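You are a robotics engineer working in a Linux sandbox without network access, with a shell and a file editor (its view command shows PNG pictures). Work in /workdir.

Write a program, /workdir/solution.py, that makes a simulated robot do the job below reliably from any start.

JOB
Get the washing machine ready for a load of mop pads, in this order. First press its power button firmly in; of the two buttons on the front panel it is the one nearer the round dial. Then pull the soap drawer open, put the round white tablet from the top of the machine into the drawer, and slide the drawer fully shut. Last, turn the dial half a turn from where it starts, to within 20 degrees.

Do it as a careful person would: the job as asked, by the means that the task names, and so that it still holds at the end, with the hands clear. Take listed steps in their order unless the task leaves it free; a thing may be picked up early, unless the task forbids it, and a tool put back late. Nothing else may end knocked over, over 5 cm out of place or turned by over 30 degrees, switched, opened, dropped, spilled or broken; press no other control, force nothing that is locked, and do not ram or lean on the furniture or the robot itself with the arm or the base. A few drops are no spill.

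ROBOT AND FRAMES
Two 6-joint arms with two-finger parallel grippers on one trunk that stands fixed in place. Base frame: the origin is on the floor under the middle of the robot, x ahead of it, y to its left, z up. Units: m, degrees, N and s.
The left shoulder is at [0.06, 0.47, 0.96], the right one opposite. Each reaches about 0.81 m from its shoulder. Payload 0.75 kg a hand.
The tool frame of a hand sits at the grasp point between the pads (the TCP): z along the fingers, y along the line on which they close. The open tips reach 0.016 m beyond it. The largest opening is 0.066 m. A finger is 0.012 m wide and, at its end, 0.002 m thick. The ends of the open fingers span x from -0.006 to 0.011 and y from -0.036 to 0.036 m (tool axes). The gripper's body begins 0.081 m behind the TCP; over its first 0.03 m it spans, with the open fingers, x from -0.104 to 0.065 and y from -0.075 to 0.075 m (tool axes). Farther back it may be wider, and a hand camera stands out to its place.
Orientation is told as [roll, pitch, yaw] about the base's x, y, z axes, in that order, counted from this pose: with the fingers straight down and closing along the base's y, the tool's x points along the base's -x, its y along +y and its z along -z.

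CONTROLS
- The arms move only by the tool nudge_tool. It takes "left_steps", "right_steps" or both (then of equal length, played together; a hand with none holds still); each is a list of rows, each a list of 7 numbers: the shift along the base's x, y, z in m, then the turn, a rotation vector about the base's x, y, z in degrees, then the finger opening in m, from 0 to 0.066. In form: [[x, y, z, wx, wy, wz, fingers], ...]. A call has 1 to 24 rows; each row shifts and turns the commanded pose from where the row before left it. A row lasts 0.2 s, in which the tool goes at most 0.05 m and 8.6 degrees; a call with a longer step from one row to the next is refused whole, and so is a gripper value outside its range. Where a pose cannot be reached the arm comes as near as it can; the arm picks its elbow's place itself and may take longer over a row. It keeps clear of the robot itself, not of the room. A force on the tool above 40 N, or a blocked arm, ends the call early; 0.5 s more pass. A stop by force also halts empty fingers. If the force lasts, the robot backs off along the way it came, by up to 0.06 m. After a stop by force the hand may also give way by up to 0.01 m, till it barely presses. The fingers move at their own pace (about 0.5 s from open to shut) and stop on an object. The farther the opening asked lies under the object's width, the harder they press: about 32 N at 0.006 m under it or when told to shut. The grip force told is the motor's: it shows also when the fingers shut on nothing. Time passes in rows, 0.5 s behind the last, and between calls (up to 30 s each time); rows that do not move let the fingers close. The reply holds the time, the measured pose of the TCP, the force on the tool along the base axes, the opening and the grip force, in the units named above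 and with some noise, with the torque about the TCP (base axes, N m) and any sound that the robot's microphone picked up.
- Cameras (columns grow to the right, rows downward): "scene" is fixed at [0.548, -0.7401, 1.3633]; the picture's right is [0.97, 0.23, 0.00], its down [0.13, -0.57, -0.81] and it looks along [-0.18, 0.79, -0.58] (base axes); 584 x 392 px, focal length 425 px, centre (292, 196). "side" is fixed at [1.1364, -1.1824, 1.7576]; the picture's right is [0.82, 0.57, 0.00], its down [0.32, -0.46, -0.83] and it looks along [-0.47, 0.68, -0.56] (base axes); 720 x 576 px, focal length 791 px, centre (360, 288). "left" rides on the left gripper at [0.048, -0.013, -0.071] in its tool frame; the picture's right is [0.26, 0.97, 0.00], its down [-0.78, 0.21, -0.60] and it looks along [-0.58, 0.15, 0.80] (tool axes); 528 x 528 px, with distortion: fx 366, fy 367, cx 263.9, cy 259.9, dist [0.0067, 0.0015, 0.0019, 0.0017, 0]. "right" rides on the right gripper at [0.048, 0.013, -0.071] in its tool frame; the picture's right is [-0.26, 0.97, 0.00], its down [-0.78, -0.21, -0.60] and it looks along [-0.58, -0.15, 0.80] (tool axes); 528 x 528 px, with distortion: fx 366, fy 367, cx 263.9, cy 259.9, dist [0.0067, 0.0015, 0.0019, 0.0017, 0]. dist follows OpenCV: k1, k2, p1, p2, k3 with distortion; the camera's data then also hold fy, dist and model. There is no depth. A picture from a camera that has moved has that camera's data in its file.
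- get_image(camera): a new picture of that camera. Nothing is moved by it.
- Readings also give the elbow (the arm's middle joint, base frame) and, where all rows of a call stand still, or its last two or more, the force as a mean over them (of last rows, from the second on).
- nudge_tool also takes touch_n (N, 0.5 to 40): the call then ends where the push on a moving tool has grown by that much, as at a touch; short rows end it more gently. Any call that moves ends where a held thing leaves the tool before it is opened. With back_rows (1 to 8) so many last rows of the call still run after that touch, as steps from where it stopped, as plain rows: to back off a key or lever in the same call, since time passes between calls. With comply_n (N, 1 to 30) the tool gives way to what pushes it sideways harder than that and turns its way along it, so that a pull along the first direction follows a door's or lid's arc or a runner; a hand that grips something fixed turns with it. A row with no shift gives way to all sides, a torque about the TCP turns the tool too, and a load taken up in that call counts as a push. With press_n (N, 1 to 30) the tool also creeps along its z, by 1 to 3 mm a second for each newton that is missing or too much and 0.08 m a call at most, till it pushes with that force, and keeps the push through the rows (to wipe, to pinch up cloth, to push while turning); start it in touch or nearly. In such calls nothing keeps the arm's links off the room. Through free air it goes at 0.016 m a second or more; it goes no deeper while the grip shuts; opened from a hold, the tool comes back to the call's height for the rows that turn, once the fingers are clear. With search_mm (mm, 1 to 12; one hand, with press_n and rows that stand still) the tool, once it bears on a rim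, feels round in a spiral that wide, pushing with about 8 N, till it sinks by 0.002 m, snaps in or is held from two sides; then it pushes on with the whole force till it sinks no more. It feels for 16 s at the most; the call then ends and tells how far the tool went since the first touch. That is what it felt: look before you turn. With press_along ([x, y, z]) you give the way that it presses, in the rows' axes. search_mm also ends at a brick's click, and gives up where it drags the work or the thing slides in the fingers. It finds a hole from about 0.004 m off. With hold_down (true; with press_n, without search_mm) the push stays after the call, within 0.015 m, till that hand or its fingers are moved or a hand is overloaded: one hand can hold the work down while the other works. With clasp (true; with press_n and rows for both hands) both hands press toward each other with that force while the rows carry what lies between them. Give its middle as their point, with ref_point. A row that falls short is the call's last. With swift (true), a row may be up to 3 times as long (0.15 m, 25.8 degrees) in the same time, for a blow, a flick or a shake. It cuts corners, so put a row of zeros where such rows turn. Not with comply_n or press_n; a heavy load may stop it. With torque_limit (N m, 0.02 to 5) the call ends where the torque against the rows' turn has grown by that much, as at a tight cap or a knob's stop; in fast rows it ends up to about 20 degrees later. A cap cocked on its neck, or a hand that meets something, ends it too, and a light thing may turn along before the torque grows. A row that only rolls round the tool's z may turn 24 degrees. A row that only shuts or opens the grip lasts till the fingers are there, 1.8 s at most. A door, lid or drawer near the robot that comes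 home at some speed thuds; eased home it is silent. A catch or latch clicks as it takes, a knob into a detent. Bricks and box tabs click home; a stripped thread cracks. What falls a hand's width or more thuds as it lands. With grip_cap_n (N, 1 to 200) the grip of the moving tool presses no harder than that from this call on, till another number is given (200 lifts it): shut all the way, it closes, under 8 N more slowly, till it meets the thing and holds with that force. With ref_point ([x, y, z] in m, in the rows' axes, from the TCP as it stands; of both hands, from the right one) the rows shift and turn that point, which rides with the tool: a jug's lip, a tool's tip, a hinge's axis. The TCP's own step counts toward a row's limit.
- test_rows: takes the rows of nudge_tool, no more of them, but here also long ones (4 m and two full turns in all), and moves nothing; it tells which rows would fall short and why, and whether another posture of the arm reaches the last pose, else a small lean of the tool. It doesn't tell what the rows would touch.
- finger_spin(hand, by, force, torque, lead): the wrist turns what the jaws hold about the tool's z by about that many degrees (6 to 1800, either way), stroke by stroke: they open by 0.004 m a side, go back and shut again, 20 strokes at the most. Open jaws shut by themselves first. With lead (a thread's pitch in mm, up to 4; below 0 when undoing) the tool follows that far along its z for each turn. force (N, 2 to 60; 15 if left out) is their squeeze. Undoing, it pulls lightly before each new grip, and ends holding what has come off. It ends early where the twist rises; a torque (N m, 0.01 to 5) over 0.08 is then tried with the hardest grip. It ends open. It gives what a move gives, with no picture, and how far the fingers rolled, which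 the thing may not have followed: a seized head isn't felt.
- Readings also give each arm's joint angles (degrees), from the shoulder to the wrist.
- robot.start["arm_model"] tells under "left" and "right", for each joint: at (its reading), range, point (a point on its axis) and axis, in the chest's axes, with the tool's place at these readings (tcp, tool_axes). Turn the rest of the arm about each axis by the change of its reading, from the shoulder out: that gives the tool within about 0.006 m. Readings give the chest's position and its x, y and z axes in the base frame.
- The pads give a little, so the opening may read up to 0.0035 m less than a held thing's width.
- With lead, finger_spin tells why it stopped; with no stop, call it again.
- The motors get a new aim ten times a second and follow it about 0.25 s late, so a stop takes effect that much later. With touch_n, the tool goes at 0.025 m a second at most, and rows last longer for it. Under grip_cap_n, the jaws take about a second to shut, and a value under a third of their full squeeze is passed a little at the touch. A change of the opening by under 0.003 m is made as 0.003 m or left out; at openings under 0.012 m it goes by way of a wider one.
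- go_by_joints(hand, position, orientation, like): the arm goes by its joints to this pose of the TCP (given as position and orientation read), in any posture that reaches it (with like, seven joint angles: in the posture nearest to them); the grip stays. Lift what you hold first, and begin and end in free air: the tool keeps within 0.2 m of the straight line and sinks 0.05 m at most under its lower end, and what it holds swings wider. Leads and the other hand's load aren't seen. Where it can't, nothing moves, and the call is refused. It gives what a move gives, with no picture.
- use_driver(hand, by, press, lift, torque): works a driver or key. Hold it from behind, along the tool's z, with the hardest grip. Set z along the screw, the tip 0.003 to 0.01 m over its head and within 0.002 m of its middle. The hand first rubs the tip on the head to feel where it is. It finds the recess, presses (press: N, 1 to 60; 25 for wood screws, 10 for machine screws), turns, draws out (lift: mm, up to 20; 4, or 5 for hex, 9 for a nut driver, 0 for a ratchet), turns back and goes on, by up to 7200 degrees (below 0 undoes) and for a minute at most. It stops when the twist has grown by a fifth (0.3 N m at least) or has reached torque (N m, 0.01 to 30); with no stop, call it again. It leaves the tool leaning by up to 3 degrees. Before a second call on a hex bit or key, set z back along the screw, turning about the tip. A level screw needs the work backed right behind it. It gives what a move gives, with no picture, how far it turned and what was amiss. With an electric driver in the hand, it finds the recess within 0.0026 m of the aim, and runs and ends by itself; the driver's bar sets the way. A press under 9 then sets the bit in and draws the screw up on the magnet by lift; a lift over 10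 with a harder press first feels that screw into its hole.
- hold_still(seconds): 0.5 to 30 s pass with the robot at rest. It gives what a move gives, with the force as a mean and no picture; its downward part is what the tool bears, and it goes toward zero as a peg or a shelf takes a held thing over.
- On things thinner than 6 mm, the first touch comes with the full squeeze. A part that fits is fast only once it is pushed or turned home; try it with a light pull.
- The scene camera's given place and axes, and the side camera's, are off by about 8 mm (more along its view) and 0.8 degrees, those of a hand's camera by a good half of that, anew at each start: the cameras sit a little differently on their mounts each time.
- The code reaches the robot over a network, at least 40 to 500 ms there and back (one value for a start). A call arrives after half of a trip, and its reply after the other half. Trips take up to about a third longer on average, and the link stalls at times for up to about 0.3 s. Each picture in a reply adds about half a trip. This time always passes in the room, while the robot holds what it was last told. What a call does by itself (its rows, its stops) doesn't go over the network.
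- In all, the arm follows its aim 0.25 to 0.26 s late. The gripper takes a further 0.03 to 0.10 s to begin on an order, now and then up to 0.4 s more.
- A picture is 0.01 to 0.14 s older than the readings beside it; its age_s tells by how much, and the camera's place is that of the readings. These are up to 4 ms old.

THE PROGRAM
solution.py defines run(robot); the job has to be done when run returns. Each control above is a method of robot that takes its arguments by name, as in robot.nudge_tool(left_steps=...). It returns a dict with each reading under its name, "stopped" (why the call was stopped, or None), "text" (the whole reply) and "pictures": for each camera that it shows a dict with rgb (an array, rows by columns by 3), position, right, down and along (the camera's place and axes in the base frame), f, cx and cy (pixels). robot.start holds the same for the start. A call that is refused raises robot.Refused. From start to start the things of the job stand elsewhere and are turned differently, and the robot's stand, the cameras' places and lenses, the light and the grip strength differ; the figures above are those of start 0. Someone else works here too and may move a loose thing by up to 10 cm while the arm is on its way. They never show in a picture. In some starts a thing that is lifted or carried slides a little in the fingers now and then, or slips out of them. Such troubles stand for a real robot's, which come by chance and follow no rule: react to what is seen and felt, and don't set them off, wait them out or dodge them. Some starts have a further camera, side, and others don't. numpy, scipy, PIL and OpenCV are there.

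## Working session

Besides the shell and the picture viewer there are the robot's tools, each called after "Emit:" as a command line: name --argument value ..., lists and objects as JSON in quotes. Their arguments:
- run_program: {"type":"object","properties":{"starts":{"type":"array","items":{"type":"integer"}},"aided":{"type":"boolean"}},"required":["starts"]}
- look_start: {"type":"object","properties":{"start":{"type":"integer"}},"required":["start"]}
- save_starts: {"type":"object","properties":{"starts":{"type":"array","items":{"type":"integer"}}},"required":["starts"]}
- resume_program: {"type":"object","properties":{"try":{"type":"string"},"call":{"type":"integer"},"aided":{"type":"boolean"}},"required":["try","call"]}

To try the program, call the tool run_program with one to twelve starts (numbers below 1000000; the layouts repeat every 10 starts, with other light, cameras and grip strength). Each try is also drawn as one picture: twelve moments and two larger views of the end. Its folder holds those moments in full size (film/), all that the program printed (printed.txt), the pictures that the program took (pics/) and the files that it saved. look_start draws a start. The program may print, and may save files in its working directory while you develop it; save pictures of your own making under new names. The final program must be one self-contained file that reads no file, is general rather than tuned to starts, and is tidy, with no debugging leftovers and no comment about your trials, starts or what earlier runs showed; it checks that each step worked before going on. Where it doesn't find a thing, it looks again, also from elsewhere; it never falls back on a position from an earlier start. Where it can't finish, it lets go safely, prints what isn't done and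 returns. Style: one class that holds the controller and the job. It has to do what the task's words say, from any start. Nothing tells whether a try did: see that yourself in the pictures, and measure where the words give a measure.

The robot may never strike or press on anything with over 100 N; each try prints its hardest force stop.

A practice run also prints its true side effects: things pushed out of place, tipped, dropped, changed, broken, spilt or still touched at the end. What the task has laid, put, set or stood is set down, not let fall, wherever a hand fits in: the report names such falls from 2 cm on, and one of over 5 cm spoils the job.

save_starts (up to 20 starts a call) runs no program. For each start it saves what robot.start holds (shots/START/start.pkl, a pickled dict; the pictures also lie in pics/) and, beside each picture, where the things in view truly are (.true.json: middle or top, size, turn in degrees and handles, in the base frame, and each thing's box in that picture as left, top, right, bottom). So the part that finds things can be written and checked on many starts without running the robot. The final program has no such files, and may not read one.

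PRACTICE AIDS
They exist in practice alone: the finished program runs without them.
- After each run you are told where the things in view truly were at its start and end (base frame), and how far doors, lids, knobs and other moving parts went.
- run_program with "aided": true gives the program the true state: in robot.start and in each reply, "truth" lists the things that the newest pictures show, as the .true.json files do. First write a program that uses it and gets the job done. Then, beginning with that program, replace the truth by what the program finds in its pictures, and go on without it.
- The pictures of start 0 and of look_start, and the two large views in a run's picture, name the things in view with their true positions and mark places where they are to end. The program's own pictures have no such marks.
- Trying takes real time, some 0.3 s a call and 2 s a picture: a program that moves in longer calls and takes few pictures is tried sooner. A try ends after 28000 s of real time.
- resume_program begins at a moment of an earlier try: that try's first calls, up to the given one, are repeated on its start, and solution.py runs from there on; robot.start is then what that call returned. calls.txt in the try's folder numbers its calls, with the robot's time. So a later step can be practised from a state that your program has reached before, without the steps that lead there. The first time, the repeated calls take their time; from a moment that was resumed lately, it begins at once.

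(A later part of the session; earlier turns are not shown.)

```bash
cd /workdir; cat src/c_see.py
```

```text
    # ---- Fitting edges to pictures ----

    @staticmethod
    def edge(start, end, dark, face, flank=(0, 0, 0), slack=0.001, spacing=0.004):
        """Points along a straight edge that is darker toward dark.

        It shows when face is turned to the camera or, given a flank, when just one of them is.
        """
        start, end = np.array(start, float), np.array(end, float)
        count = int(np.linalg.norm(end - start) / spacing) + 1
        places = start + np.outer((np.arange(count) + 0.5) / count, end - start)
        return np.c_[places, np.tile(np.r_[(end - start) / count, dark, face, flank, slack], (count, 1))]

    @staticmethod
    def ring(middle, face, radius, dark_outside, slack, count, lean=0.0, outline=False):
        """Points along a round edge; with outline, only where it is a cylinder's silhouette."""
        first = np.cross(face, [0.6, 0.48, 0.64])
        out = np.array([spin(face * 360 * k / count) @ first for k in range(count)]) / np.linalg.norm(first)
        return np.c_[middle + radius * out, np.cross(face, out) * 2 * np.pi * radius / count,
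                     out if dark_outside else -out, (1 - lean) * face + lean * out,
                     out * outline, np.full(count, slack)]

    @staticmethod
    def model(parts, solids=()):
        """Edges joined into one model; solids are boxes (low and high corner) that may hide them."""
        table = np.vstack(parts)
        return Bag(places=table[:, :3], along=table[:, 3:6], dark=table[:, 6:9], face=table[:, 9:12],
                   flank=table[:, 12:15], slack=table[:, 15], solids=np.reshape(solids, (-1, 2, 3)),
                   part=np.repeat(np.arange(len(parts)), [len(part) for part in parts]))

    def finger_model(self, width):
        parts = []
        for side in (-1, 1):
            near, far = (np.array([x, side * width / 2, TIP[2]]) for x in (0.0078, -0.0021))
            outer, inner = np.array([0.199, side * 0.442, -1]), np.array([-0.352, side * 0.096, -1])
            corner = near + [0, side * 0.0015, 0]
            for start, end, dark in ((near - 0.001 * X, far + 0.001 * X, -Z),
                                     (corner + 0.002 * outer, corner + 0.025 * outer, -X),
                                     (far + 0.002 * inner, far + 0.045 * inner, side * Y)):
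                parts.append(self.edge(start, end, dark, -Z, slack=0.0003, spacing=0.001))
        return self.model(parts)

    def drawer_edges(self, out, across=False, s=SHAPE):
        """The drawer's edges when it is that far out; with across, only those that tell how far."""
        edge, front, back = self.edge, s.front - out, s.front_back - out
        parts = [edge((s.handle_left, s.handle_y - out, s.handle_low), (s.handle_right, s.handle_y - out, s.handle_low), -Z, -Y)]
        if out < 0.015:
            parts += [edge((s.drawer_left, front, z), (s.drawer_right, front, z), dark, -Y, slack=0.0012)
                      for z, dark in ((s.panel_top, Z), (s.panel_low, -Z))]
            return parts + [edge((s.drawer_right, front, 0.733), (s.drawer_right, front, 0.821), X, -Y)]
        parts += [edge((s.drawer_left, y, s.front_top), (s.drawer_right, y, s.front_top), dark, Z)
                  for y, dark in ((s.front_face - out, -Y), (back, Y))]
        for x, side in product(() if across else (s.wall0, s.wall1, s.wall2, s.wall3), (-1, 1)):
            x += side * s.wall / 2
            parts.append(edge((x, 0.03 - out, s.rim), (x, min(-0.001, 0.17 - out), s.rim), side * X, Z))
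        return parts

    @staticmethod
    def solids(out):
        """Boxes just inside the body, door, dial and the drawer's front, tub and handle."""
        return [(-0.297, 0.009, 0, 0.297, 0.549, 0.847), (-0.19, -0.045, 0.32, 0.19, 0, 0.57),
                (-0.12, -0.045, 0.25, 0.12, 0, 0.635), (-0.02, -0.018, 0.756, 0.02, 0, 0.796),
                (-0.294, 0.007 - out, 0.732, -0.083, 0.014 - out, 0.822), (-0.271, 0.006 - out, 0.74, -0.101, 0.02, 0.809),
                (-0.241, -0.022 - out, 0.748, -0.131, 0.006 - out, 0.763)]

    def machine_model(self, out=None, s=SHAPE):
        edge, half = self.edge, HALF_WIDTH
        out = self.drawer if out is None else out
        display = [(x, s.dy, z) for x, z in ((s.dl, s.db), (s.dr, s.db), (s.dr, s.dt), (s.dl, s.dt))]
        lid = [(x, y, LID) for x, y in ((-0.2988, 0.0068), (0.2988, 0.0068), (0.2988, DEPTH), (-0.2988, DEPTH))]
        parts = []
        for k, outward in enumerate((-Y, X, Y, -X)):
            parts.append(edge(display[k - 4], display[k - 3], (Z, -X, -Z, X)[k], -Y, slack=0.0004, spacing=0.002))
            parts.append(edge(lid[k - 4], lid[k - 3], outward + Z, outward, Z, slack=0.0015))
        for side in (-1, 1):
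            x, flank = side * half, side * X
            parts += [edge((x, 0.0015, 0.03), (x, 0.0015, 0.72), flank - Y, -Y, flank, 0.0015, 0.006),
                      edge((x, DEPTH, 0.03), (x, DEPTH, 0.82), flank + Y, Y, flank, 0.003, 0.016),
                      edge((x, 0, 0.022), (x, DEPTH, 0.022), -Z, flank, slack=0.004, spacing=0.016)]
        parts.append(edge((-half, 0, 0.022), (half, 0, 0.022), -Z, -Y, slack=0.004, spacing=0.016))
        left = -0.29 if out < 0.015 else -0.07
        for start, y, z, dark in ((-0.07, s.front, s.panel_top, Z), (-0.07, s.front, s.panel_low, -Z),
                                  (left, 0.0068, s.lid_low, -Z), (left, 0.0015, s.body_top, Z)):
            parts.append(edge((start, y, z), (0.29, y, z), dark, -Y, slack=0.0012))
        parts += [edge((s.panel_left, s.front, 0.733), (s.panel_left, s.front, 0.821), -X, -Y),
                  self.ring((0, 0.0026, 0.4432), -Y, 0.23, False, 0.001, 240, lean=0.7),
                  self.ring((0, s.dial_y, DIAL[2]), -Y, s.dial_r, False, 0.0005, 50)]
        return self.model(parts + self.drawer_edges(out, s=s), self.solids(out))

    @staticmethod
    def pixels(view, points):
        """Where points given in the camera's own frame lie in its picture."""
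        return points[..., :2] / np.maximum(points[..., 2:], 1e-3) * view.focus + view.centre

    @staticmethod
    def find_edges(view, shade):
        """Give the view its gradients and, for each direction, the distance to such an edge."""
        view.slope = np.dstack([cv2.Sobel(shade, cv2.CV_32F, 1, 0), cv2.Sobel(shade, cv2.CV_32F, 0, 1)]) / 8
        smooth = cv2.GaussianBlur(view.slope, (0, 0), 0.9) * (40 / view.faint)
        edges = cv2.Canny(*cv2.split(smooth.astype(np.int16)), 43, 72, L2gradient=True) > 0
        heading = np.arctan2(-smooth[..., 1], -smooth[..., 0]) * DIRECTIONS / (2 * np.pi)
        view.distance = np.zeros((DIRECTIONS, *edges.shape), np.uint8)
        for k in range(DIRECTIONS):
            alike = np.abs((heading - k + DIRECTIONS / 2) % DIRECTIONS - DIRECTIONS / 2) < 0.9
            _, labels, stats, _ = cv2.connectedComponentsWithStats((edges & alike & view.free).astype(np.uint8))
            stray = stats[:, cv2.CC_STAT_AREA] < 7
            stray[0] = True
            view.distance[k] = np.minimum(cv2.distanceTransform(stray[labels].astype(np.uint8), cv2.DIST_L2, 3), 255)

    def sight(self, view, model, camera, margin=0):
        """The model's points in sight: their numbers, pixels, normals, lengths and weights."""
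        rays = camera[:3, 3] - model.places
        local = -rays @ camera[:3, :3]
        at, size = self.pixels(view, local), np.array(view.free.shape[::-1])
        facing = (model.face * rays).sum(1) / np.linalg.norm(rays, axis=1)
        seen = np.where(model.flank.any(1), (facing > 0) != ((model.flank * rays).sum(1) > 0), facing > 0.15)
        seen &= (local[:, 2] > 0.02) & ((at > 3 - margin) & (at < size - 4 + margin)).all(1)
        which = np.flatnonzero(seen)
        if not margin:
            which = which[view.free[at[which, 1].astype(int), at[which, 0].astype(int)]]
        for solid in model.solids:
            cuts = (solid[:, None] - model.places[which]) / (rays[which] + 1e-9)
            which = which[np.maximum(cuts.min(0).max(1), 0) > np.minimum(cuts.max(0).min(1), 1)]
        local, at = local[which], at[which]
        along = self.pixels(view, local + model.along[which] @ camera[:3, :3]) - at
        length = np.linalg.norm(along, axis=1) + 1e-9
        normal = along[:, ::-1] * [-1, 1] / length[:, None]
        darkward = self.pixels(view, local + 1e-4 * model.dark[which] @ camera[:3, :3]) - at
        normal *= np.sign((darkward * normal).sum(1))[:, None]
        part = model.part[which]
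        weight = length / np.sqrt(25 * np.maximum(25, np.bincount(part, length, 1)[part]))
        return Bag(which=which, at=at, local=local, normal=normal, length=length, weight=weight)

    def probes(self, view, model, camera, margin, count=220):
        """An even sample of the points in sight, with the direction of each one's edge."""
        seen = self.sight(view, model, camera, margin)
        if len(seen.which) < 10:
            return None
        total = np.cumsum(seen.weight * np.minimum(1, 0.0015 / model.slack[seen.which]) ** 0.5)
        picks = np.searchsorted(total, np.linspace(0, total[-1], count + 2)[1:-1])
        heading = np.arctan2(seen.normal[picks, 1], seen.normal[picks, 0]) * DIRECTIONS / (2 * np.pi)
        return Bag(places=model.places[seen.which[picks]], total=total[-1],
                   direction=np.round(heading).astype(int) % DIRECTIONS)

    def agreement(self, view, probes, turns, places, tolerance):
        """How near the probes lie to edges, from 0 to 1, for each of many camera poses."""
        at = np.round(self.pixels(view, (probes.places - places[:, None]) @ turns)).astype(int)
        inside = np.clip(at, 0, np.array(view.free.shape[::-1]) - 1)
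        columns, rows = inside[..., 0], inside[..., 1]
        nearness = 1 / (1 + (view.distance[probes.direction, rows, columns] * (2 / tolerance)) ** 2)
        return np.where((inside == at).all(-1) & view.free[rows, columns], nearness, 0.3).mean(1)

    def search(self, view, model, doubt):
        """Likely offsets of the camera from its believed pose, by an evolving random search."""
        probes = self.probes(view, model, view.pose, 40)
        if probes is None:
            return []
        spread, firmness = np.linalg.cholesky(doubt).T, np.linalg.inv(doubt)
        tries, found = self.random.normal(size=(4000, 6)) @ spread * 1.1, []
        for stage, tolerance in enumerate((24, 16, 11, 8, 5, 3.5, 3.5)):
            turns = Rotation.from_rotvec(tries[:, :3], degrees=True).as_matrix() @ view.pose[:3, :3]
            worth = self.agreement(view, probes, turns, view.pose[:3, 3] + tries[:, 3:], tolerance)
            best = tries[np.argsort(0.004 * (tries @ firmness * tries).sum(1) - worth)[:60]]
            found.append(best[0])
            a, b, c = best[self.random.integers(0, 60, (3, 1200))]
            tries = np.vstack([best, a + 0.35 * (b - c) * self.random.normal(size=(1200, 1))
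                               + self.random.normal(size=(1200, 6)) @ spread * 0.25 * 0.7 ** stage])
        return found[2::2]

    @staticmethod
    def nearest_edge(view, seen, reach):
        """For each point, how far along its normal the picture's edge lies, and if there is one."""
        steps = np.arange(-reach - 1, reach + 2.0)
        tangent = seen.normal[:, ::-1] * [-1, 1]
        slope = 0
        for aside in (-2, 0, 2):
            at = (seen.at + aside * tangent)[:, None] + steps[:, None] * seen.normal[:, None]
            slope = slope + cv2.remap(view.slope, at.astype(np.float32), None, cv2.INTER_LINEAR) / 3
        fall, askew = -(slope * seen.normal[:, None]).sum(2), np.abs((slope * tangent[:, None]).sum(2))
        before, here, after = fall[:, :-2], fall[:, 1:-1], fall[:, 2:]
        peak = (here >= before) & (here > after) & (here > view.faint) & (askew[:, 1:-1] < 0.45 * here)
        worth = peak * np.sqrt(np.abs(here)) * np.exp(-(steps[1:-1] / reach) ** 2)
        best = np.arange(len(worth)), worth.argmax(1)
        bend = np.minimum(before[best] - 2 * here[best] + after[best], -1e-9)
        return steps[1:-1][best[1]] + np.clip((before[best] - after[best]) / bend / 2, -0.5, 0.5), worth[best] > 0

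    def refine(self, view, model, doubt, change):
        """Robust least squares for the camera's offset, starting from change."""
        firmness = np.linalg.inv(doubt)
        for reach in (7, 5, 4, 3, 3):
            camera = offset(view.pose, change)
            seen = self.sight(view, model, camera)
            if len(seen.which) < 8:
                return None
            miss, found = self.nearest_edge(view, seen, reach)
            depth, across = seen.local[:, 2:], seen.normal * view.focus
            pull = np.c_[across, -(across * seen.local[:, :2]).sum(1, keepdims=True) / depth] / depth @ camera[:3, :3].T
            effect = np.c_[np.radians(np.cross(pull, model.places[seen.which] - camera[:3, 3])), -pull]
            scatter = np.hypot(model.slack[seen.which] * view.focus[0] / depth[:, 0], 0.5)
            step = np.zeros(6)
            for _ in range(4):
                stray = (miss - effect @ step) / np.maximum(1.2 * scatter, 0.3 * reach)
                weight = found * seen.weight / scatter ** 2 / (1 + stray ** 2)
                left = np.linalg.inv(effect.T * weight @ effect + firmness)
                step = left @ (effect.T * weight @ miss - firmness @ change)
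            change, miss = change + step, miss - effect @ step
        good = found & (np.abs(miss) < np.maximum(2 * scatter, 1.5))
        share = seen.weight @ good / seen.weight.sum()
        return Bag(change=change, doubt=left, share=share, length=seen.length @ good, seen=seen, good=good, weight=weight, miss=miss, effect=effect,
                   worth=share - 0.004 * change @ firmness @ change)

    def fit(self, view, model, doubt):
        """The camera's offset that brings the model's edges onto the picture's, or None."""
        fits = [self.refine(view, model, doubt, start) for start in [np.zeros(6)] + self.search(view, model, doubt)]
        return max(filter(None, fits), key=lambda fit: fit.worth, default=None)

    # ---- Looking ----

    @staticmethod
    def develop(picture):
        """A picture without its distortion, with the camera's given pose in the base frame."""
        focus, centre = (picture["f"], picture.get("fy", picture["f"])), (picture["cx"], picture["cy"])
        lens = np.array([[focus[0], 0, centre[0]], [0, focus[1], centre[1]], [0, 0, 1]])
        rgb = np.ascontiguousarray(picture["rgb"], np.uint8)
        if "dist" in picture:
            maps = cv2.initUndistortRectifyMap(lens, np.array(picture["dist"], float), None, lens,
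                                               rgb.shape[1::-1], cv2.CV_32F)
            rgb = cv2.remap(rgb, *maps, cv2.INTER_LINEAR, borderMode=cv2.BORDER_REPLICATE)
        axes = Rotation.from_matrix(np.column_stack([picture[axis] for axis in ("right", "down", "along")]))
        logs = np.log(cv2.GaussianBlur(rgb.astype(np.float32), (0, 0), 1) + 25)
        return Bag(rgb=rgb, focus=np.array(focus), centre=np.array(centre), free=np.ones(rgb.shape[:2], bool),
                   given=pose(axes.as_matrix(), picture["position"]), faint=0.01,
                   light=logs.mean(2), white=1.8 * logs[..., 2] - 0.8 * logs[..., 0])

    def find_mount(self, hand, picture):
        """Find how the camera really sits on the hand, from the outline of the open fingers."""
        view = self.develop(picture)
        view.pose = np.linalg.inv(self.read_pose(hand)) @ view.given
        self.find_edges(view, view.light)
        fit = self.fit(view, self.finger_model(self.width(hand)), np.diag(np.repeat([0.3, 0.0035], 3) ** 2))
        self.arms[hand].given_mount = view.pose
        self.arms[hand].mount = offset(view.pose, fit.change) if fit else view.pose
        return fit is not None and fit.share > 0.7

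    def hide_hand(self, view, hand):
        """Mark the fingers, and what they hold, as no part of the scene."""
        arm, mask = self.arms[hand], np.zeros(view.free.shape, np.uint8)
        hulls = [(hull + [0, self.width(hand) / 2, 0]) * [1, side, 1]
                 for hull in (FINGER_HULL[:7], FINGER_HULL[3:]) for side in (-1, 1)]
        if arm.holds:
            hulls.append(self.ring((0.003, 0, 0.007), arm.mount[:3, 2], 0.026, True, 0, 16)[:, :3])
        for hull in hulls:
            at = self.pixels(view, carried(np.linalg.inv(arm.mount), hull))
            cv2.fillConvexPoly(mask, cv2.convexHull(np.clip(at, -2e4, 2e4).astype(np.int32)), 1)
        view.free = cv2.dilate(mask, np.ones((11, 11), np.uint8)) == 0

    def view(self, camera, picture=None):
        """A picture made ready for fitting, with the camera's believed pose."""
        view = self.develop(picture or self.robot.get_image(camera=camera)["pictures"][camera])
        view.camera = camera
        if camera in HANDS:
            self.hide_hand(view, camera)
        self.find_edges(view, view.white)
        view.pose = self.camera_pose(view)
        return view

    def camera_pose(self, view, error=None):
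        if view.camera not in HANDS:
            return np.linalg.inv(self.machine) @ view.given
        arm = self.arms[view.camera]
        return self.true_pose(view.camera, view.given @ np.linalg.inv(arm.given_mount), error) @ arm.mount

    def camera_doubt(self, view):
        """Covariance of a camera's pose and, for a hand's, how the arm's errors shift it."""
        if view.camera not in HANDS:
            return np.diag(np.repeat([0.6, 0.007], 3) ** 2), None
        arm = self.arms[view.camera]
        effect = np.column_stack([difference(view.pose, self.camera_pose(view, arm.error + step)) / 1e-4
                                  for step in 1e-4 * np.eye(9)])
        return effect @ arm.doubt @ effect.T + np.diag(np.repeat([0.15, 0.0005], 3) ** 2), effect

    def register(self, view):
        """Fit the machine to a view, put its pose right and learn the arm's error from it."""
        doubt, effect = self.camera_doubt(view)
        fit = view.fit = self.fit(view, self.machine_model(), doubt)
        if fit is None or fit.share < 0.45 or fit.length < 200:
            return False
        view.pose = offset(view.pose, fit.change)
        if effect is not None:
            arm = self.arms[view.camera]
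            gain = arm.doubt @ effect.T @ np.linalg.inv(doubt)
            arm.error = arm.error + gain @ fit.change
            arm.doubt = arm.doubt - gain @ (doubt - fit.doubt) @ gain.T
        return True
```

```bash
cd /workdir; cat src/d_find.py; cat src/z_end.py
```

```text
    def look(self, hand):
        """A registered picture from a hand, which steps back to look again if need be."""
        arm = self.arms[hand]
        for retreat in (0.03, 0.04, 0):
            view = self.view(hand)
            if self.register(view):
                return view
            arm.doubt = arm.doubt + np.diag((ARM_ERROR / 2) ** 2)
            if self.register(view):
                return view
            self.glide(hand, shifted(backed(self.true_pose(hand), retreat), retreat / 2 * Z))
        raise RuntimeError(f"the {hand} camera does not recognise the machine")

    def look_at(self, hands, point, what, distances=(0.22, 0.3), pitches=(60, 75, 90)):
        """Take one of the hands to where its camera has a point in clear view, and look."""
        options = []
        for hand, yaw, pitch, distance in product(hands, range(-120, 121, 20), pitches, distances):
            turn = attitude(yaw, pitch, 0)
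            place = point - turn @ [0.048 - 0.42 * distance, 0, distance - 0.071]
            if place[2] > LID + 0.06 or place[1] < -self.drawer - 0.08:
                options.append(Bag(hand=hand, path=[pose(turn, place)], cost=abs(yaw) / 300 + distance))
        plan = self.choose(options, f"a view of {what}", fingers=True)
        self.go_to(plan)
        return self.look(plan.hand)

    def all_views(self):
        return [self.view(camera) for camera in self.robot.start["pictures"]]

    # ---- Finding things ----

    @staticmethod
    def stand(x, y, yaw):
        return pose(spin(yaw * Z), (x, y, 0))

    def rough_stands(self, views):
        """The likeliest few places (x, y, yaw) of the machine in the base frame."""
        model = self.machine_model()
        for name in ("places", "along", "dark", "face", "flank", "slack", "part"):
            setattr(model, name, getattr(model, name)[::4])
        model.along, model.solids = model.along * 4, model.solids[:1]

        def best_near(middle, steps, tolerance):
            stands = middle + steps
            back = Rotation.from_euler("z", -stands[:, 2:], degrees=True).as_matrix()
            worth = np.zeros(len(stands))
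            for view in views:
                probes = self.probes(view, model, np.linalg.inv(self.stand(*middle)) @ view.given, 30, 90)
                if probes:
                    places = (back @ (view.given[:3, 3] - stands * [1, 1, 0])[..., None])[..., 0]
                    loose = tolerance * (2.5 if view.camera in HANDS else 1)
                    worth += probes.total * (self.agreement(view, probes, back @ view.given[:3, :3], places, loose) - 0.3)
            return worth.max(), stands[worth.argmax()]

        cell = np.array(list(product((-2, -1, 0, 1, 2), (-2, -1, 0, 1, 2), (-1, 0, 1)))) * [0.02, 0.02, 4]
        found = [best_near(np.array(middle), cell, 16) for middle in
                 product(np.arange(0.4, 0.85, 0.1), np.arange(-0.4, 0.45, 0.1), range(-174, 0, 12))]
        found = sorted(found, key=lambda item: -item[0])[:30]
        found = [best_near(best_near(middle, cell / 2, 11)[1], cell / 4, 8) for _, middle in found]
        stands = []
        for _, middle in sorted(found, key=lambda item: -item[0]):
            if all((np.abs(middle - other) > [0.04, 0.04, 6]).any() for other in stands):
                stands.append(middle)
        return stands[:3]

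    def fit_stand(self, views, stand):
        """Improve a place of the machine from all views; returns how well it fits, and the place."""
        model = self.machine_model()
        for _ in range(2):
            firmness, pull, matched, total = np.diag([1, 1, 1e-3]), np.zeros(3), 0, 1e-9
            for view in views:
                self.machine = self.stand(*stand)
                view.pose = self.camera_pose(view)
                doubt = self.camera_doubt(view)[0]
                fit = self.fit(view, model, doubt)
                if fit is None:
                    continue
                matched += fit.share * fit.seen.weight.sum()
                total += fit.seen.weight.sum()
                if fit.share > 0.45:
                    effect = np.column_stack([
                        difference(view.pose, np.linalg.inv(self.stand(*(stand + step))) @ self.machine @ view.pose) / 1e-4
                        for step in 1e-4 * np.eye(3)])
                    gain = effect.T @ np.linalg.inv(doubt)
                    firmness += gain @ (doubt - fit.doubt) @ gain.T
                    pull += gain @ fit.change
            stand = stand + np.linalg.solve(firmness, pull)
        return Bag(stand=stand, share=matched / total, worth=matched - 0.4 * total)

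    def find_machine(self):
        """Place the machine from all cameras, and note the tray and the tablet on it."""
        pictures = self.robot.start["pictures"]
        for hand in HANDS:
            self.find_mount(hand, pictures[hand])
        views = [self.view(camera, picture) for camera, picture in pictures.items()]
        for swing in (20, -20, None):
            best = max((self.fit_stand(views, stand) for stand in self.rough_stands(views)), key=lambda fit: fit.worth)
            self.machine = self.stand(*best.stand)
            if best.share > 0.65 and best.worth > 10:
                self.survey_lid(views)
                return
            if swing is None:
                raise RuntimeError("the machine was not found")
            for hand in HANDS:
                self.go_by_joints(hand, PARKED + [25 + swing, 0, 0, 0, -10, 25])
            views = self.all_views()

    @staticmethod
    def on_level(view, height, low, high):
        """Every third pixel that shows a level rectangle steeply enough: rows, columns and places."""
        rows, columns = (3 * index for index in np.nonzero(view.free[::3, ::3]))
        rays = np.c_[(np.c_[columns, rows] - view.centre) / view.focus, np.ones(len(rows))] @ view.pose[:3, :3].T
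        rays /= np.linalg.norm(rays, axis=1, keepdims=True)
        places = view.pose[:3, 3] + rays * (height - view.pose[2, 3]) / np.minimum(rays[:, 2:], -0.01)
        inside = (places[:, :2] > low).all(1) & (places[:, :2] < high).all(1)
        inside &= (rays[:, 2] < -0.25) & (view.pose[2, 3] > height)
        return rows[inside], columns[inside], places[inside]

    @staticmethod
    def find_grain(view, distance):
        """Give the view its fine edges, whatever their contrast: by doubled angle, and by direction."""
        def blur(image, width):
            return cv2.GaussianBlur(image, (0, 0), width * np.clip(0.25 / distance, 1, 2))

        fine = blur(view.light, 0.6) - blur(view.light, 3)
        dx, dy = cv2.Sobel(fine, cv2.CV_32F, 1, 0), cv2.Sobel(fine, cv2.CV_32F, 0, 1)
        energy = dx * dx + dy * dy
        usual = 0.3 * blur(energy, 1) + 0.7 * blur(energy, 3.5) + 0.3 * np.median(energy) + 1e-9
        view.grain = view.free[..., None] * np.dstack([
            blur(dx * dx - dy * dy, 1) / usual, blur(2 * dx * dy, 1) / usual, dx / usual ** 0.5, dy / usual ** 0.5])

    def tablet_scores(self, view, middles, axis):
        """How well a view shows the tablet at each of many places: about 1 if clearly, 0.5 by chance.

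        The outline is made of the near face's rim, the far face's visible arc and the two flanks.
        """
        rays = (view.pose[:3, 3] - middles)[:, None]
        height = (rays @ axis)[..., None]
        up, near = axis * np.sign(height), rays - height * axis
        reach = np.linalg.norm(near, axis=2, keepdims=True)
        near, side = near / reach, np.cross(up, near / reach)
        flank = np.arccos(np.minimum(1, TABLET_RADIUS / reach))
        angle = (np.r_[np.linspace(-np.pi, np.pi, 24, endpoint=False), np.zeros(17)][:, None]
                 + np.r_[np.zeros(24), np.linspace(-1, 1, 11), np.repeat([-1, 1], 3)][:, None] * flank)
        level = np.r_[np.full(24, 0.92), np.full(11, -0.92), [-0.6, 0, 0.6] * 2][:, None] * TABLET_HEIGHT / 2
        places = middles[:, None] + level * up + 0.97 * TABLET_RADIUS * (np.cos(angle) * near + np.sin(angle) * side)
        along = np.cos(angle) * side - np.sin(angle) * near
        along[:, 35:] = up
        at, ahead = (self.pixels(view, carried(np.linalg.inv(view.pose), places + step * along)) for step in (0, 0.001))
        u, v = np.moveaxis((ahead - at) / (np.linalg.norm(ahead - at, axis=2, keepdims=True) + 1e-9), 2, 0)
        grain = cv2.remap(view.grain, np.clip(at, -9, 1e4).astype(np.float32), None, cv2.INTER_LINEAR)
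        aligned = (v * v - u * u) * grain[..., 0] - 2 * u * v * grain[..., 1]
        brighter_face = (v * grain[..., 2] - u * grain[..., 3])[:, 7:18]
        return 0.8 * aligned.mean(1) + 0.2 * brighter_face.mean(1)

    def measure_tablet(self, view, guess, axis, slack, count=200):
        """The place within about slack of a guess where a view shows the tablet best, and its score."""
        tries = guess + self.random.normal(size=(3 * count, 3)) * slack
        for stage in range(6):
            scores = self.tablet_scores(view, tries, axis)
            order = np.argsort(0.015 * (((tries - guess) / slack) ** 2).sum(1) - scores)[:15]
            best = Bag(middle=tries[order[0]], score=scores[order[0]], view=view)
            a, b, c = tries[order[self.random.integers(0, 15, (3, count))]]
            tries = np.vstack([tries[order], a + 0.5 * (b - c) * self.random.normal(size=(count, 1))
                               + self.random.normal(size=(count, 3)) * slack * 0.2 * 0.6 ** stage])
        return best

    def spot_tablet(self, views, floor, low, high):
        """The middle of the tablet, lying on a floor between two corners; None if it is not seen."""
        found = []
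        for view in views:
            places = self.on_level(view, floor + TABLET_HEIGHT / 2, low, high)[2]
            if not len(places):
                continue
            self.find_grain(view, view.pose[2, 3] - floor)
            scores = np.concatenate([self.tablet_scores(view, part, Z)
                                     for part in np.array_split(places, len(places) // 5000 + 1)])
            while len(found) < 4 * len(views) and scores.max() > 0.3 and sum(f.view is view for f in found) < 4:
                guess = places[scores.argmax()]
                found.append(self.measure_tablet(view, guess, Z, np.full(3, 0.003)))
                scores[np.linalg.norm(places - guess, axis=1) < 0.03] = 0
        groups = [[other for other in found if other.score > 0.55 and np.linalg.norm(other.middle - one.middle) < 0.022]
                  for one in found]
        group = max(groups, key=lambda group: sum(one.score - 0.55 for one in group), default=[])
        self.last_votes = [(f.view.camera, round(float(f.score), 2), (f.middle * 1000).round(1)) for f in sorted(found, key=lambda f: -f.score)[:4]]
        if sum(one.score - 0.55 for one in group) < 0.22:
            return None
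        return max(group, key=lambda one: one.score / np.linalg.norm(one.view.pose[:3, 3] - one.middle)).middle

    def survey_lid(self, views):
        """Note where the teal tray and the tablet are on the lid."""
        teal = []
        for view in views:
            view.pose = self.camera_pose(view)
            if self.register(view):
                rgb = view.rgb.astype(float)
                tinted = (rgb[..., 1:].min(2) > 1.3 * rgb[..., 0] + 6).astype(np.uint8)
                rows, columns, places = self.on_level(view, LID + 0.02, *LID_CORNERS)
                teal += list(places[cv2.morphologyEx(tinted, cv2.MORPH_OPEN, np.ones((5, 5)))[rows, columns] > 0, :2])
        if len(teal) > 20:
            self.tray = np.percentile(teal, [0.5, 99.5], axis=0) + [[-0.004], [0.004]]
        self.tablet = self.spot_tablet(views, LID, *LID_CORNERS)

    def measure_drawer(self, view):
        """How far the drawer is out in a registered picture, or None if it is not seen."""
        worths = {}
        for out in np.arange(0, 0.205, 0.002):
            model = self.model(self.drawer_edges(out, across=True), self.solids(out))
            probes = self.probes(view, model, view.pose, 0)
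            if probes:
                worths[out] = probes.total * (self.agreement(view, probes, view.pose[None, :3, :3], view.pose[None, :3, 3], 5)[0] - 0.3)
        self.last_drawer = worths
        out = max(worths, key=worths.get, default=None)
        return out if out is not None and worths[out] > 0.8 else None

    def display_is_lit(self, view):
        places = np.array([(x, 0, z) for x in np.arange(0.14, 0.27, 0.001) for z in np.arange(0.786, 0.806, 0.001)])
        rgb = self.colours(view, places)[1]
        self.last_lit = len(rgb), np.percentile(rgb[:, 0], [50, 90, 97]) if len(rgb) else None
        return len(rgb) > 200 and np.percentile(rgb[:, 0], 97) > np.median(rgb[:, 0]) + 110

    def pointer_angle(self, view):
        """Where the dial's red mark points, clockwise from the top; None if it is not seen."""
        angles, radii = (grid.ravel() for grid in np.meshgrid(np.radians(np.arange(360)), np.arange(0.011, 0.022, 0.001)))
        seen, rgb = self.colours(view, DIAL + np.c_[radii * np.sin(angles), 0 * radii - 0.001, radii * np.cos(angles)])
        red = rgb[:, 0] > 2.0 * rgb[:, 1] + 8
        mean = np.exp(1j * angles[seen][red]).sum()
        self.last_pointer = red.sum(), abs(mean)
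        return np.degrees(np.angle(mean)) if abs(mean) > max(25, 0.85 * red.sum()) else None

    def colours(self, view, places):
        """Which of the places are in view, and their colours."""
        at = self.pixels(view, carried(np.linalg.inv(view.pose), places)).round().astype(int)
        seen = ((at >= 0) & (at < view.free.shape[::-1])).all(1)
        seen[seen] = view.free[at[seen, 1], at[seen, 0]]
        return seen, view.rgb[at[seen, 1], at[seen, 0]].astype(float)


def run(robot):
    WasherJob(robot).run()
```

```bash
cd /workdir; cat src/e_job.py
```

```text
    # ---- The power button ----

    def plan_power(self):
        options = []
        for hand, yaw, pitch in product(HANDS, range(-40, 41, 10), (12, 20, 28, 36)):
            turn = attitude(yaw, pitch, 0)
            touch = pose(turn, BUTTON - turn @ (TIP - 0.001 * X))
            path = [shifted(backed(touch, 0.11), 0.02 * Z), backed(touch, 0.05), touch, shifted(touch, 0.008 * Y)]
            options.append(Bag(hand=hand, path=path, cost=np.hypot(yaw, pitch) / 70))
        return self.choose(options, "the power button")

    def press_power(self):
        for _ in range(3):
            plan = self.plan_power()
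            self.close_in(plan)
            self.grip(plan.hand, 0)
            self.press(plan.hand, plan.path[2], 0.014)
            self.glide(plan.hand, shifted(plan.path[2], -0.02 * Y), plan.path[1])
            self.grip(plan.hand, OPEN)
            self.glide(plan.hand, plan.path[0])
            if self.display_is_lit(self.look(plan.hand)):
                return
        raise RuntimeError("the display does not light up")

    # ---- The drawer ----

    @staticmethod
    def tips_toward(turn, direction, opening):
        """How far the fingertips' corners reach from the TCP in a direction."""
        corners = TIP + np.array(list(product((-0.005, 0.005), (-opening / 2 - 0.002, opening / 2 + 0.002), [0])))
        return (corners @ turn.T @ direction).max()

    def plan_pull(self):
        options = []
        for hand, yaw, pitch, roll, x, out in product(HANDS, range(-42, 43, 7), (0, 8, 16), (-90, 90),
                                                      (-0.152, -0.185, -0.218), (0.19, 0.18, 0.17)):
            turn = attitude(yaw, pitch, roll)
            place = np.array([x, 0, HANDLE_Z]) - turn @ (0.003, 0, 0.006)
            place[1] = -self.drawer - 0.004 - self.tips_toward(turn, Y, 0.048)
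            hold = pose(turn, place)
            pulled = shifted(hold, (self.drawer - out) * Y)
            path = [shifted(backed(hold, 0.09), 0.03 * Z), backed(hold, 0.045), hold, pulled, backed(pulled, 0.028)]
            if self.drawer > 0.06:
                path[0] = shifted(backed(hold, 0.045), 0.05 * Z)
            options.append(Bag(hand=hand, path=path, out=out, cost=np.hypot(yaw, 1.5 * pitch) / 90 + 20 * (0.19 - out)))
        return self.choose(options, "the drawer's handle")

    def pull_drawer(self):
        """Pinch the handle and pull, each stretch starting from where the runner has taken the hand."""
        plan = self.plan_pull()
        hand = plan.hand
        self.close_in(plan)
        self.grip(hand, 0.048)
        self.settle(hand, shifted(plan.path[2], -0.008 * Y))
        self.glide(hand, plan.path[2], step=0.004)
        if abs(self.grip(hand, 0) - HANDLE_HEIGHT) < 0.009:
            shut_at = self.true_pose(hand)[1, 3] + self.drawer
            for _ in range(10):
                stretch = shifted(self.true_pose(hand), -min(plan.out - self.drawer, 0.035) * Y)
                moved = self.glide(hand, stretch, step=0.008, free=False)
                if self.width(hand) < HANDLE_HEIGHT / 2:
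                    break
                self.drawer = max(0, shut_at - self.true_pose(hand)[1, 3])
                if not moved or self.drawer > plan.out - 0.004:
                    break
        self.grip(hand, 0.048)
        self.glide(hand, backed(self.true_pose(hand), 0.028), step=0.008)

    def check_drawer(self, hands):
        """Look down at the drawer and note how far it is out."""
        for pitches in ((75, 90), (60,)):
            view = self.look_at(hands, np.array([-0.19, -self.drawer / 2 - 0.01, 0.8]), "the drawer", pitches=pitches)
            out = self.measure_drawer(view)
            if out is not None:
                self.drawer = out
                return view
        raise RuntimeError("the drawer is not seen")

    def open_drawer(self):
        for _ in range(3):
            self.pull_drawer()
            self.check_drawer(HANDS)
            if self.drawer > 0.16:
                return
        raise RuntimeError("the drawer does not come out far enough")

    def plan_push(self):
        out, self.drawer = self.drawer, 0.0
        options = []
        for hand, yaw, pitch, x in product(HANDS, range(-40, 41, 10), (15, 25, 35, 45), (-0.12, -0.185, -0.25)):
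            turn = attitude(yaw, pitch, 0)
            place = np.array([x, 0, 0.797]) - turn @ TIP
            place[1] = -self.tips_toward(turn, Y, 0)
            home = pose(turn, place)
            ready = shifted(home, -(out + 0.02) * Y)
            path = [shifted(ready, 0.05 * Z - 0.02 * Y), ready, home, shifted(home, 0.008 * Y)]
            options.append(Bag(hand=hand, path=path, cost=np.hypot(yaw, pitch) / 100 + abs(x + 0.185)))
        plan = self.best_of(options)
        self.drawer = out
        if plan is None:
            raise RuntimeError("no arm can reach the drawer's front")
        return plan

    def shut_drawer(self):
        for _ in range(3):
            plan = self.plan_push()
            hand, home = plan.hand, plan.path[2]
            self.go_to(plan)
            self.look(hand)
            self.grip(hand, 0)
            self.settle(hand, plan.path[1], 0.004)
            self.glide(hand, shifted(home, -0.015 * Y), step=0.007, free=False)
            self.press(hand, home, 0.016)
            self.drawer = max(0, home[1, 3] - self.true_pose(hand)[1, 3])
            self.glide(hand, shifted(self.true_pose(hand), -0.05 * Y))
            self.check_drawer([hand])
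            if self.drawer < 0.005:
                self.drawer = 0.0
                return
        raise RuntimeError("the drawer does not shut")

    # ---- The tablet ----

    def find_tablet(self):
        """Find the tablet on the lid, looking from other places if it is not in view."""
        self.survey_lid(self.all_views())
        for hand, x in (("right", 0.15), ("left", -0.15), ("right", -0.1), ("left", 0.1)):
            if self.tablet is not None:
                return
            try:
                view = self.look_at([hand], np.array([x, 0.2, LID]), "the lid", (0.25, 0.35, 0.45), (60, 75))
            except RuntimeError:
                continue
            self.survey_lid([view] + [self.view(camera) for camera in self.robot.start["pictures"] if camera != hand])
        if self.tablet is None:
            raise RuntimeError("the tablet is not on the lid")

    def hold_on(self, turn, middle):
        """The tool pose with these axes that has the lying tablet between the pads."""
        hold = pose(turn, middle - turn @ TIP)
        gap = hold[2, 3] - self.tips_toward(turn, -Z, 0) - (middle[2] - TABLET_HEIGHT / 2)
        return backed(hold, (gap - 0.0035) / turn[2, 2])

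    def plan_pick(self, hand):
        options = []
        for yaw, pitch in product(range(-180, 180, 15), (90, 80, 70, 62, 55, 49, 43, 37, 30, 22)):
            hold = self.hold_on(attitude(yaw, pitch, 0), self.tablet)
            cost = (90 - pitch) / 100
            if self.tray is not None:
                fingers = carried(hold, np.array([(0, y, z) for y in (-0.04, 0.04) for z in (0.016, -0.02)]))[:, :2]
                gap = np.maximum(self.tray[0] - fingers, fingers - self.tray[1]).max(1).min()
                cost += 40 * max(0, 0.015 - abs(gap))
            path = [shifted(backed(hold, 0.05), 0.035 * Z), backed(hold, 0.04), hold, shifted(hold, 0.035 * Z)]
            options.append(Bag(hand=hand, path=path, cost=cost))
        return self.best_of(options, bends=(1,)) or self.best_of(options, bends=(-1,))

    def plan_place(self, hand, held):
        """Where the hand sets the tablet down; held is the tablet's pose in the tool's frame."""
        options = []
        for side, twist, lean, nod in product((-90, 90), (0, -8, 8), range(-32, 33, 8), (0, 5)):
            turn = spin(nod * X) @ spin(twist * Z) @ attitude(side, 90 - lean, 0)
            tilt = acos(min(1, abs((turn @ held[:3, 2])[2])))
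            height = TABLET_RADIUS * sin(tilt) + TABLET_HEIGHT / 2 * cos(tilt) + 0.003
            middle = np.array([TUB_X + 0.015 * turn[0, 2], -self.drawer / 2, TUB_FLOOR + height])
            down = pose(turn, middle - turn @ held[:3, 3])
            mouth = backed(down, 0.035)
            path = [shifted(mouth, 0.08 * Z), shifted(mouth, 0.035 * Z), mouth, down]
            cost = tilt / 2 + (lean / 45) ** 2 + abs(twist) / 80 + nod / 50
            options.append(Bag(hand=hand, path=path, cost=cost))
        return self.best_of(options)

    def held_pose(self, tool, middle):
        return np.linalg.inv(tool) @ pose(place=middle)

    def plan_tablet(self):
        """The pick for a hand that can also reach the drawer or, failing that, for any hand."""
        plans = []
        for plan in filter(None, map(self.plan_pick, HANDS)):
            place = self.plan_place(plan.hand, self.held_pose(plan.path[2], self.tablet))
            plans.append((min(plan.worth, place.worth) if place else plan.worth - 1.5, plan))
        if not plans:
            raise RuntimeError("no arm can reach the tablet")
        return max(plans, key=lambda item: item[0])[1]

    def sight_tablet(self, hand):
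        """Measure the lying tablet from a hand close by. False if it is no longer where it was."""
        view = self.view(hand)
        self.register(view)
        middle = self.spot_tablet([view], LID, *LID_CORNERS)
        stayed = middle is not None and np.linalg.norm(middle - self.tablet) < 0.02
        self.tablet = middle
        return stayed

    def pick_tablet(self):
        """Lift the tablet off the lid; returns the hand that holds it, or None."""
        if self.tablet is None:
            self.find_tablet()
        plan = self.plan_tablet()
        hand, turn, arm = plan.hand, plan.path[2][:3, :3], self.arms[plan.hand]
        self.go_to(plan)
        for distance in (0.04, 0):
            if not self.sight_tablet(hand):
                break
            self.settle(hand, backed(self.hold_on(turn, self.tablet), distance + 0.01))
        else:
            hold = self.hold_on(turn, self.tablet)
            self.glide(hand, hold, step=0.004)
            arm.holds = abs(self.grip(hand, 0) - 2 * TABLET_RADIUS) < 0.006
            arm.held = self.held_pose(self.true_pose(hand), self.tablet)
            arm.held[1, 3], self.tablet = 0, None
            if arm.holds:
                self.glide(hand, shifted(hold, 0.035 * Z), step=0.008)
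                return hand
            self.grip(hand, OPEN)
        self.glide(hand, plan.path[0])
        return None

    def plan_handover(self, giver):
        """Poses in the air for both hands, the taker's fingers across the giver's."""
        taker, held = self.other(giver), self.arms[giver].held
        side, from_base = 1 if giver == "right" else -1, np.linalg.inv(self.machine)
        best = None
        for x, y, yaw, pitch, roll in product((0.4, 0.47), (-0.06, 0.06), (10, 25, 40), (-20, 0, 20), range(0, 360, 45)):
            give = from_base @ pose(attitude(-side * yaw + 90 - 90 * side, pitch, roll), (x, y, LID + 0.19))
            give_ease, give_q = max((self.ease(giver, [give, backed(give, 0.06)], bend) for bend in (1, -1)), key=lambda item: item[0])
            if give_ease < 0.8:
                continue
            tablet = give @ held
            axis, across = tablet[:3, 2] * -np.sign(held[2, 2]), give[:3, 1]
            for way, bend in product((1, -1), (1, -1)):
                turn = np.column_stack([way * across, way * np.cross(axis, across), axis])
                take = pose(turn, tablet[:3, 3] - turn @ (0.003, 0, 0.009))
                ease, q = self.ease(taker, [backed(take, 0.1), take], bend)
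                worth = min(ease, give_ease) - abs(give_q[0, 4]) / 1000 - (abs(q[0, 4]) / 1000 if ease > 0 else 0)
                if ease > 0.3 and (best is None or worth > best.worth):
                    best = Bag(give=give, give_q=give_q[0], turn=turn, take_q=q[0], worth=worth)
        if best is None:
            raise RuntimeError("the hands cannot meet")
        return best

    def hand_over(self, giver):
        """Pass the tablet to the other hand; returns the hand that has it afterwards."""
        taker, plan = self.other(giver), self.plan_handover(giver)
        self.grip(taker, OPEN)
        self.travel(giver, plan.give_q)
        if self.has_lost_tablet(giver):
            return giver
        self.travel(taker, plan.take_q)
        tablet = self.true_pose(giver) @ self.arms[giver].held
        middle = tablet[:3, 3]
        for _ in range(3):
            for distance, slack in ((0.05, 0.01), (0.025, 0.003)):
                view = self.view(taker)
                self.find_grain(view, 0.1)
                seen = self.measure_tablet(view, middle, tablet[:3, 2], np.full(3, slack), 1000)
                if seen.score < 0.55 or self.has_lost_tablet(giver):
                    break
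                middle = seen.middle
                take = pose(plan.turn, middle - plan.turn @ (0.003, 0, 0.009))
                self.settle(taker, backed(take, distance))
            else:
                self.glide(taker, take, step=0.005)
                if abs(self.grip(taker, 0) - 2 * TABLET_RADIUS) < 0.006:
                    self.arms[giver].holds, self.arms[taker].holds = False, True
                    self.arms[taker].held = pose(place=(0.003, 0, 0.009))
                    self.grip(giver, OPEN)
                    self.glide(giver, backed(self.true_pose(giver), 0.06))
                    return taker
                self.grip(taker, OPEN)
            self.glide(taker, backed(self.true_pose(taker), 0.03))
            if self.has_lost_tablet(giver):
                return giver
        raise RuntimeError("the tablet cannot be passed to the other hand")

    def carry(self, plan):
        """Carry the tablet to the start of a path, low over the lid as far as the arm can."""
        hand, here, options = plan.hand, self.true_pose(plan.hand), []
        if here[1, 3] > 0:
            for yaw, pitch, x in product(range(-180, 180, 15), (80, 65, 55, 45), (TUB_X, -0.16)):
                via = pose(attitude(yaw, pitch, 0), (x, 0.03, max(here[2, 3], LID + 0.05)))
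                turning = sum(np.linalg.norm(difference(via, end)[:3]) for end in (here, plan.path[0]))
                path = [here] + line(here, via, 0.1, 30) + line(via, plan.path[0], 0.06, 30)
                options.append(Bag(hand=hand, path=path, cost=turning / 400 + x - TUB_X))
        low = self.best_of(options, bends=(plan.bend,)) if np.sign(self.joints(hand)[4]) == plan.bend else None
        self.park(self.other(hand))
        if not (low and self.glide(hand, *low.path[1:])) and not self.has_lost_tablet(hand):
            self.travel(hand, plan.q[0])

    def set_down(self, plan):
        """Lower the tablet into the drawer and let go of it there."""
        hand = plan.hand
        self.carry(plan)
        for goal in plan.path[1:3]:
            if self.has_lost_tablet(hand):
                return
            self.register(self.view(hand))
            self.settle(hand, goal, 0.003)
        self.glide(hand, plan.path[3], step=0.004)
        self.arms[hand].holds = False
        self.grip(hand, 2 * TABLET_RADIUS + 0.009)
        self.glide(hand, *plan.path[2::-1], step=0.01)

    def tablet_is_in_drawer(self, hand):
        low, high = np.array([TUB_X - 0.035, 0.03 - self.drawer]), np.array([TUB_X + 0.035, 0.17 - self.drawer])
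        for pitches in ((90, 100), (75, 110)):
            view = self.look_at([hand], np.r_[(low + high) / 2, TUB_FLOOR], "the drawer", (0.2, 0.26), pitches)
            if self.spot_tablet([view], TUB_FLOOR, low, high) is not None:
                return True
        return False

    def load_tablet(self):
        self.tablet = None
        for _ in range(6):
            hand = self.pick_tablet()
            if hand is None:
                continue
            plan = self.plan_place(hand, self.arms[hand].held)
            if plan is None and not self.has_lost_tablet(hand):
                hand = self.hand_over(hand)
                plan = self.plan_place(hand, self.arms[hand].held)
            if not self.has_lost_tablet(hand):
                if plan is None:
                    raise RuntimeError("no arm can reach into the drawer")
                self.set_down(plan)
            self.arms[hand].holds = False
            if self.tablet_is_in_drawer(hand):
                return
        raise RuntimeError("the tablet does not get into the drawer")

    # ---- The dial ----

    @staticmethod
    def round_dial(start, angle):
        return pose(place=DIAL) @ pose(spin(angle * Y)) @ pose(place=-DIAL) @ start

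    def plan_stroke(self, angle):
        """A grip on the dial, along its axis or leaning off it, for all of the angle or an even part."""
        options = []
        for hand, lean, roll, parts in product(HANDS, (0, -10, 10, -18, 18, -25, 25, -31, 31, -37, 37),
                                               range(0, 360, 15), (1, 2, 3, 4, 6)):
            turn = attitude(0, lean, 0)
            place = DIAL - turn @ (0.003 * abs(lean) / 37, 0, 0.008)
            place[1] = -0.0045 - self.tips_toward(turn, Y, OPEN)
            hold, stroke = self.round_dial(pose(turn, place), roll), angle / parts
            turning = [self.round_dial(hold, part) for part in np.linspace(0, stroke, int(abs(stroke) / 30) + 2)]
            path = [backed(hold, 0.09), backed(hold, 0.04), *turning, backed(turning[-1], 0.04)]
            if parts == 1 or abs(stroke) > 25:
                options.append(Bag(hand=hand, path=path, stroke=stroke, cost=abs(lean) / 60 + parts / 25))
        return self.choose(options, "the dial")

    def read_dial(self, hand):
        """The dial's angle, seen from where the hand is or else from farther back."""
        for _ in range(3):
            angle = self.pointer_angle(self.look(hand))
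            if angle is not None:
                return angle
            self.glide(hand, backed(self.true_pose(hand), 0.025))
        raise RuntimeError("the dial's mark is not seen")

    def turn_dial(self):
        start, turned, wanted = None, 0, 180
        for _ in range(10):
            plan = self.plan_stroke(wanted - turned)
            hand = plan.hand
            self.close_in(plan)
            if start is None:
                start = self.read_dial(hand)
                if (start + 20) % 360 - 20 + wanted > DIAL_RANGE + 10:
                    wanted = -wanted
                    continue
            self.settle(hand, backed(plan.path[2], 0.008))
            self.glide(hand, plan.path[2], step=0.004)
            if abs(self.grip(hand, 0) - DIAL_WIDTH) < 0.006:
                hold = self.true_pose(hand)
                angles = np.linspace(0, plan.stroke, int(abs(plan.stroke) / 5) + 2)[1:]
                self.glide(hand, *(self.round_dial(hold, angle) for angle in angles), free=False)
            self.grip(hand, OPEN)
            self.glide(hand, backed(self.true_pose(hand), 0.04))
            expected = turned + plan.stroke / 2
            turned = expected + (self.read_dial(hand) - start - expected + 180) % 360 - 180
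            if abs(wanted - turned) < 9:
                return
        raise RuntimeError(f"the dial has turned by {abs(turned):.0f} degrees")

    # ---- The job ----

    def hands_clear(self):
        """Let go, back off and park both arms."""
        for hand in HANDS:
            self.park(hand)

    def run(self):
        steps = [("find the machine", self.find_machine), ("press the power button", self.press_power),
                 ("open the soap drawer", self.open_drawer), ("put the tablet into the drawer", self.load_tablet),
                 ("shut the drawer", self.shut_drawer), ("turn the dial half a turn", self.turn_dial)]
        while steps:
            try:
                steps[0][1]()
            except (RuntimeError, self.robot.Refused) as trouble:
                print(f"Stopped because {trouble}. Not done: {', '.join(name for name, _ in steps)}.")
                break
            print(f"Done: {steps.pop(0)[0]}.")
        self.hands_clear()
```

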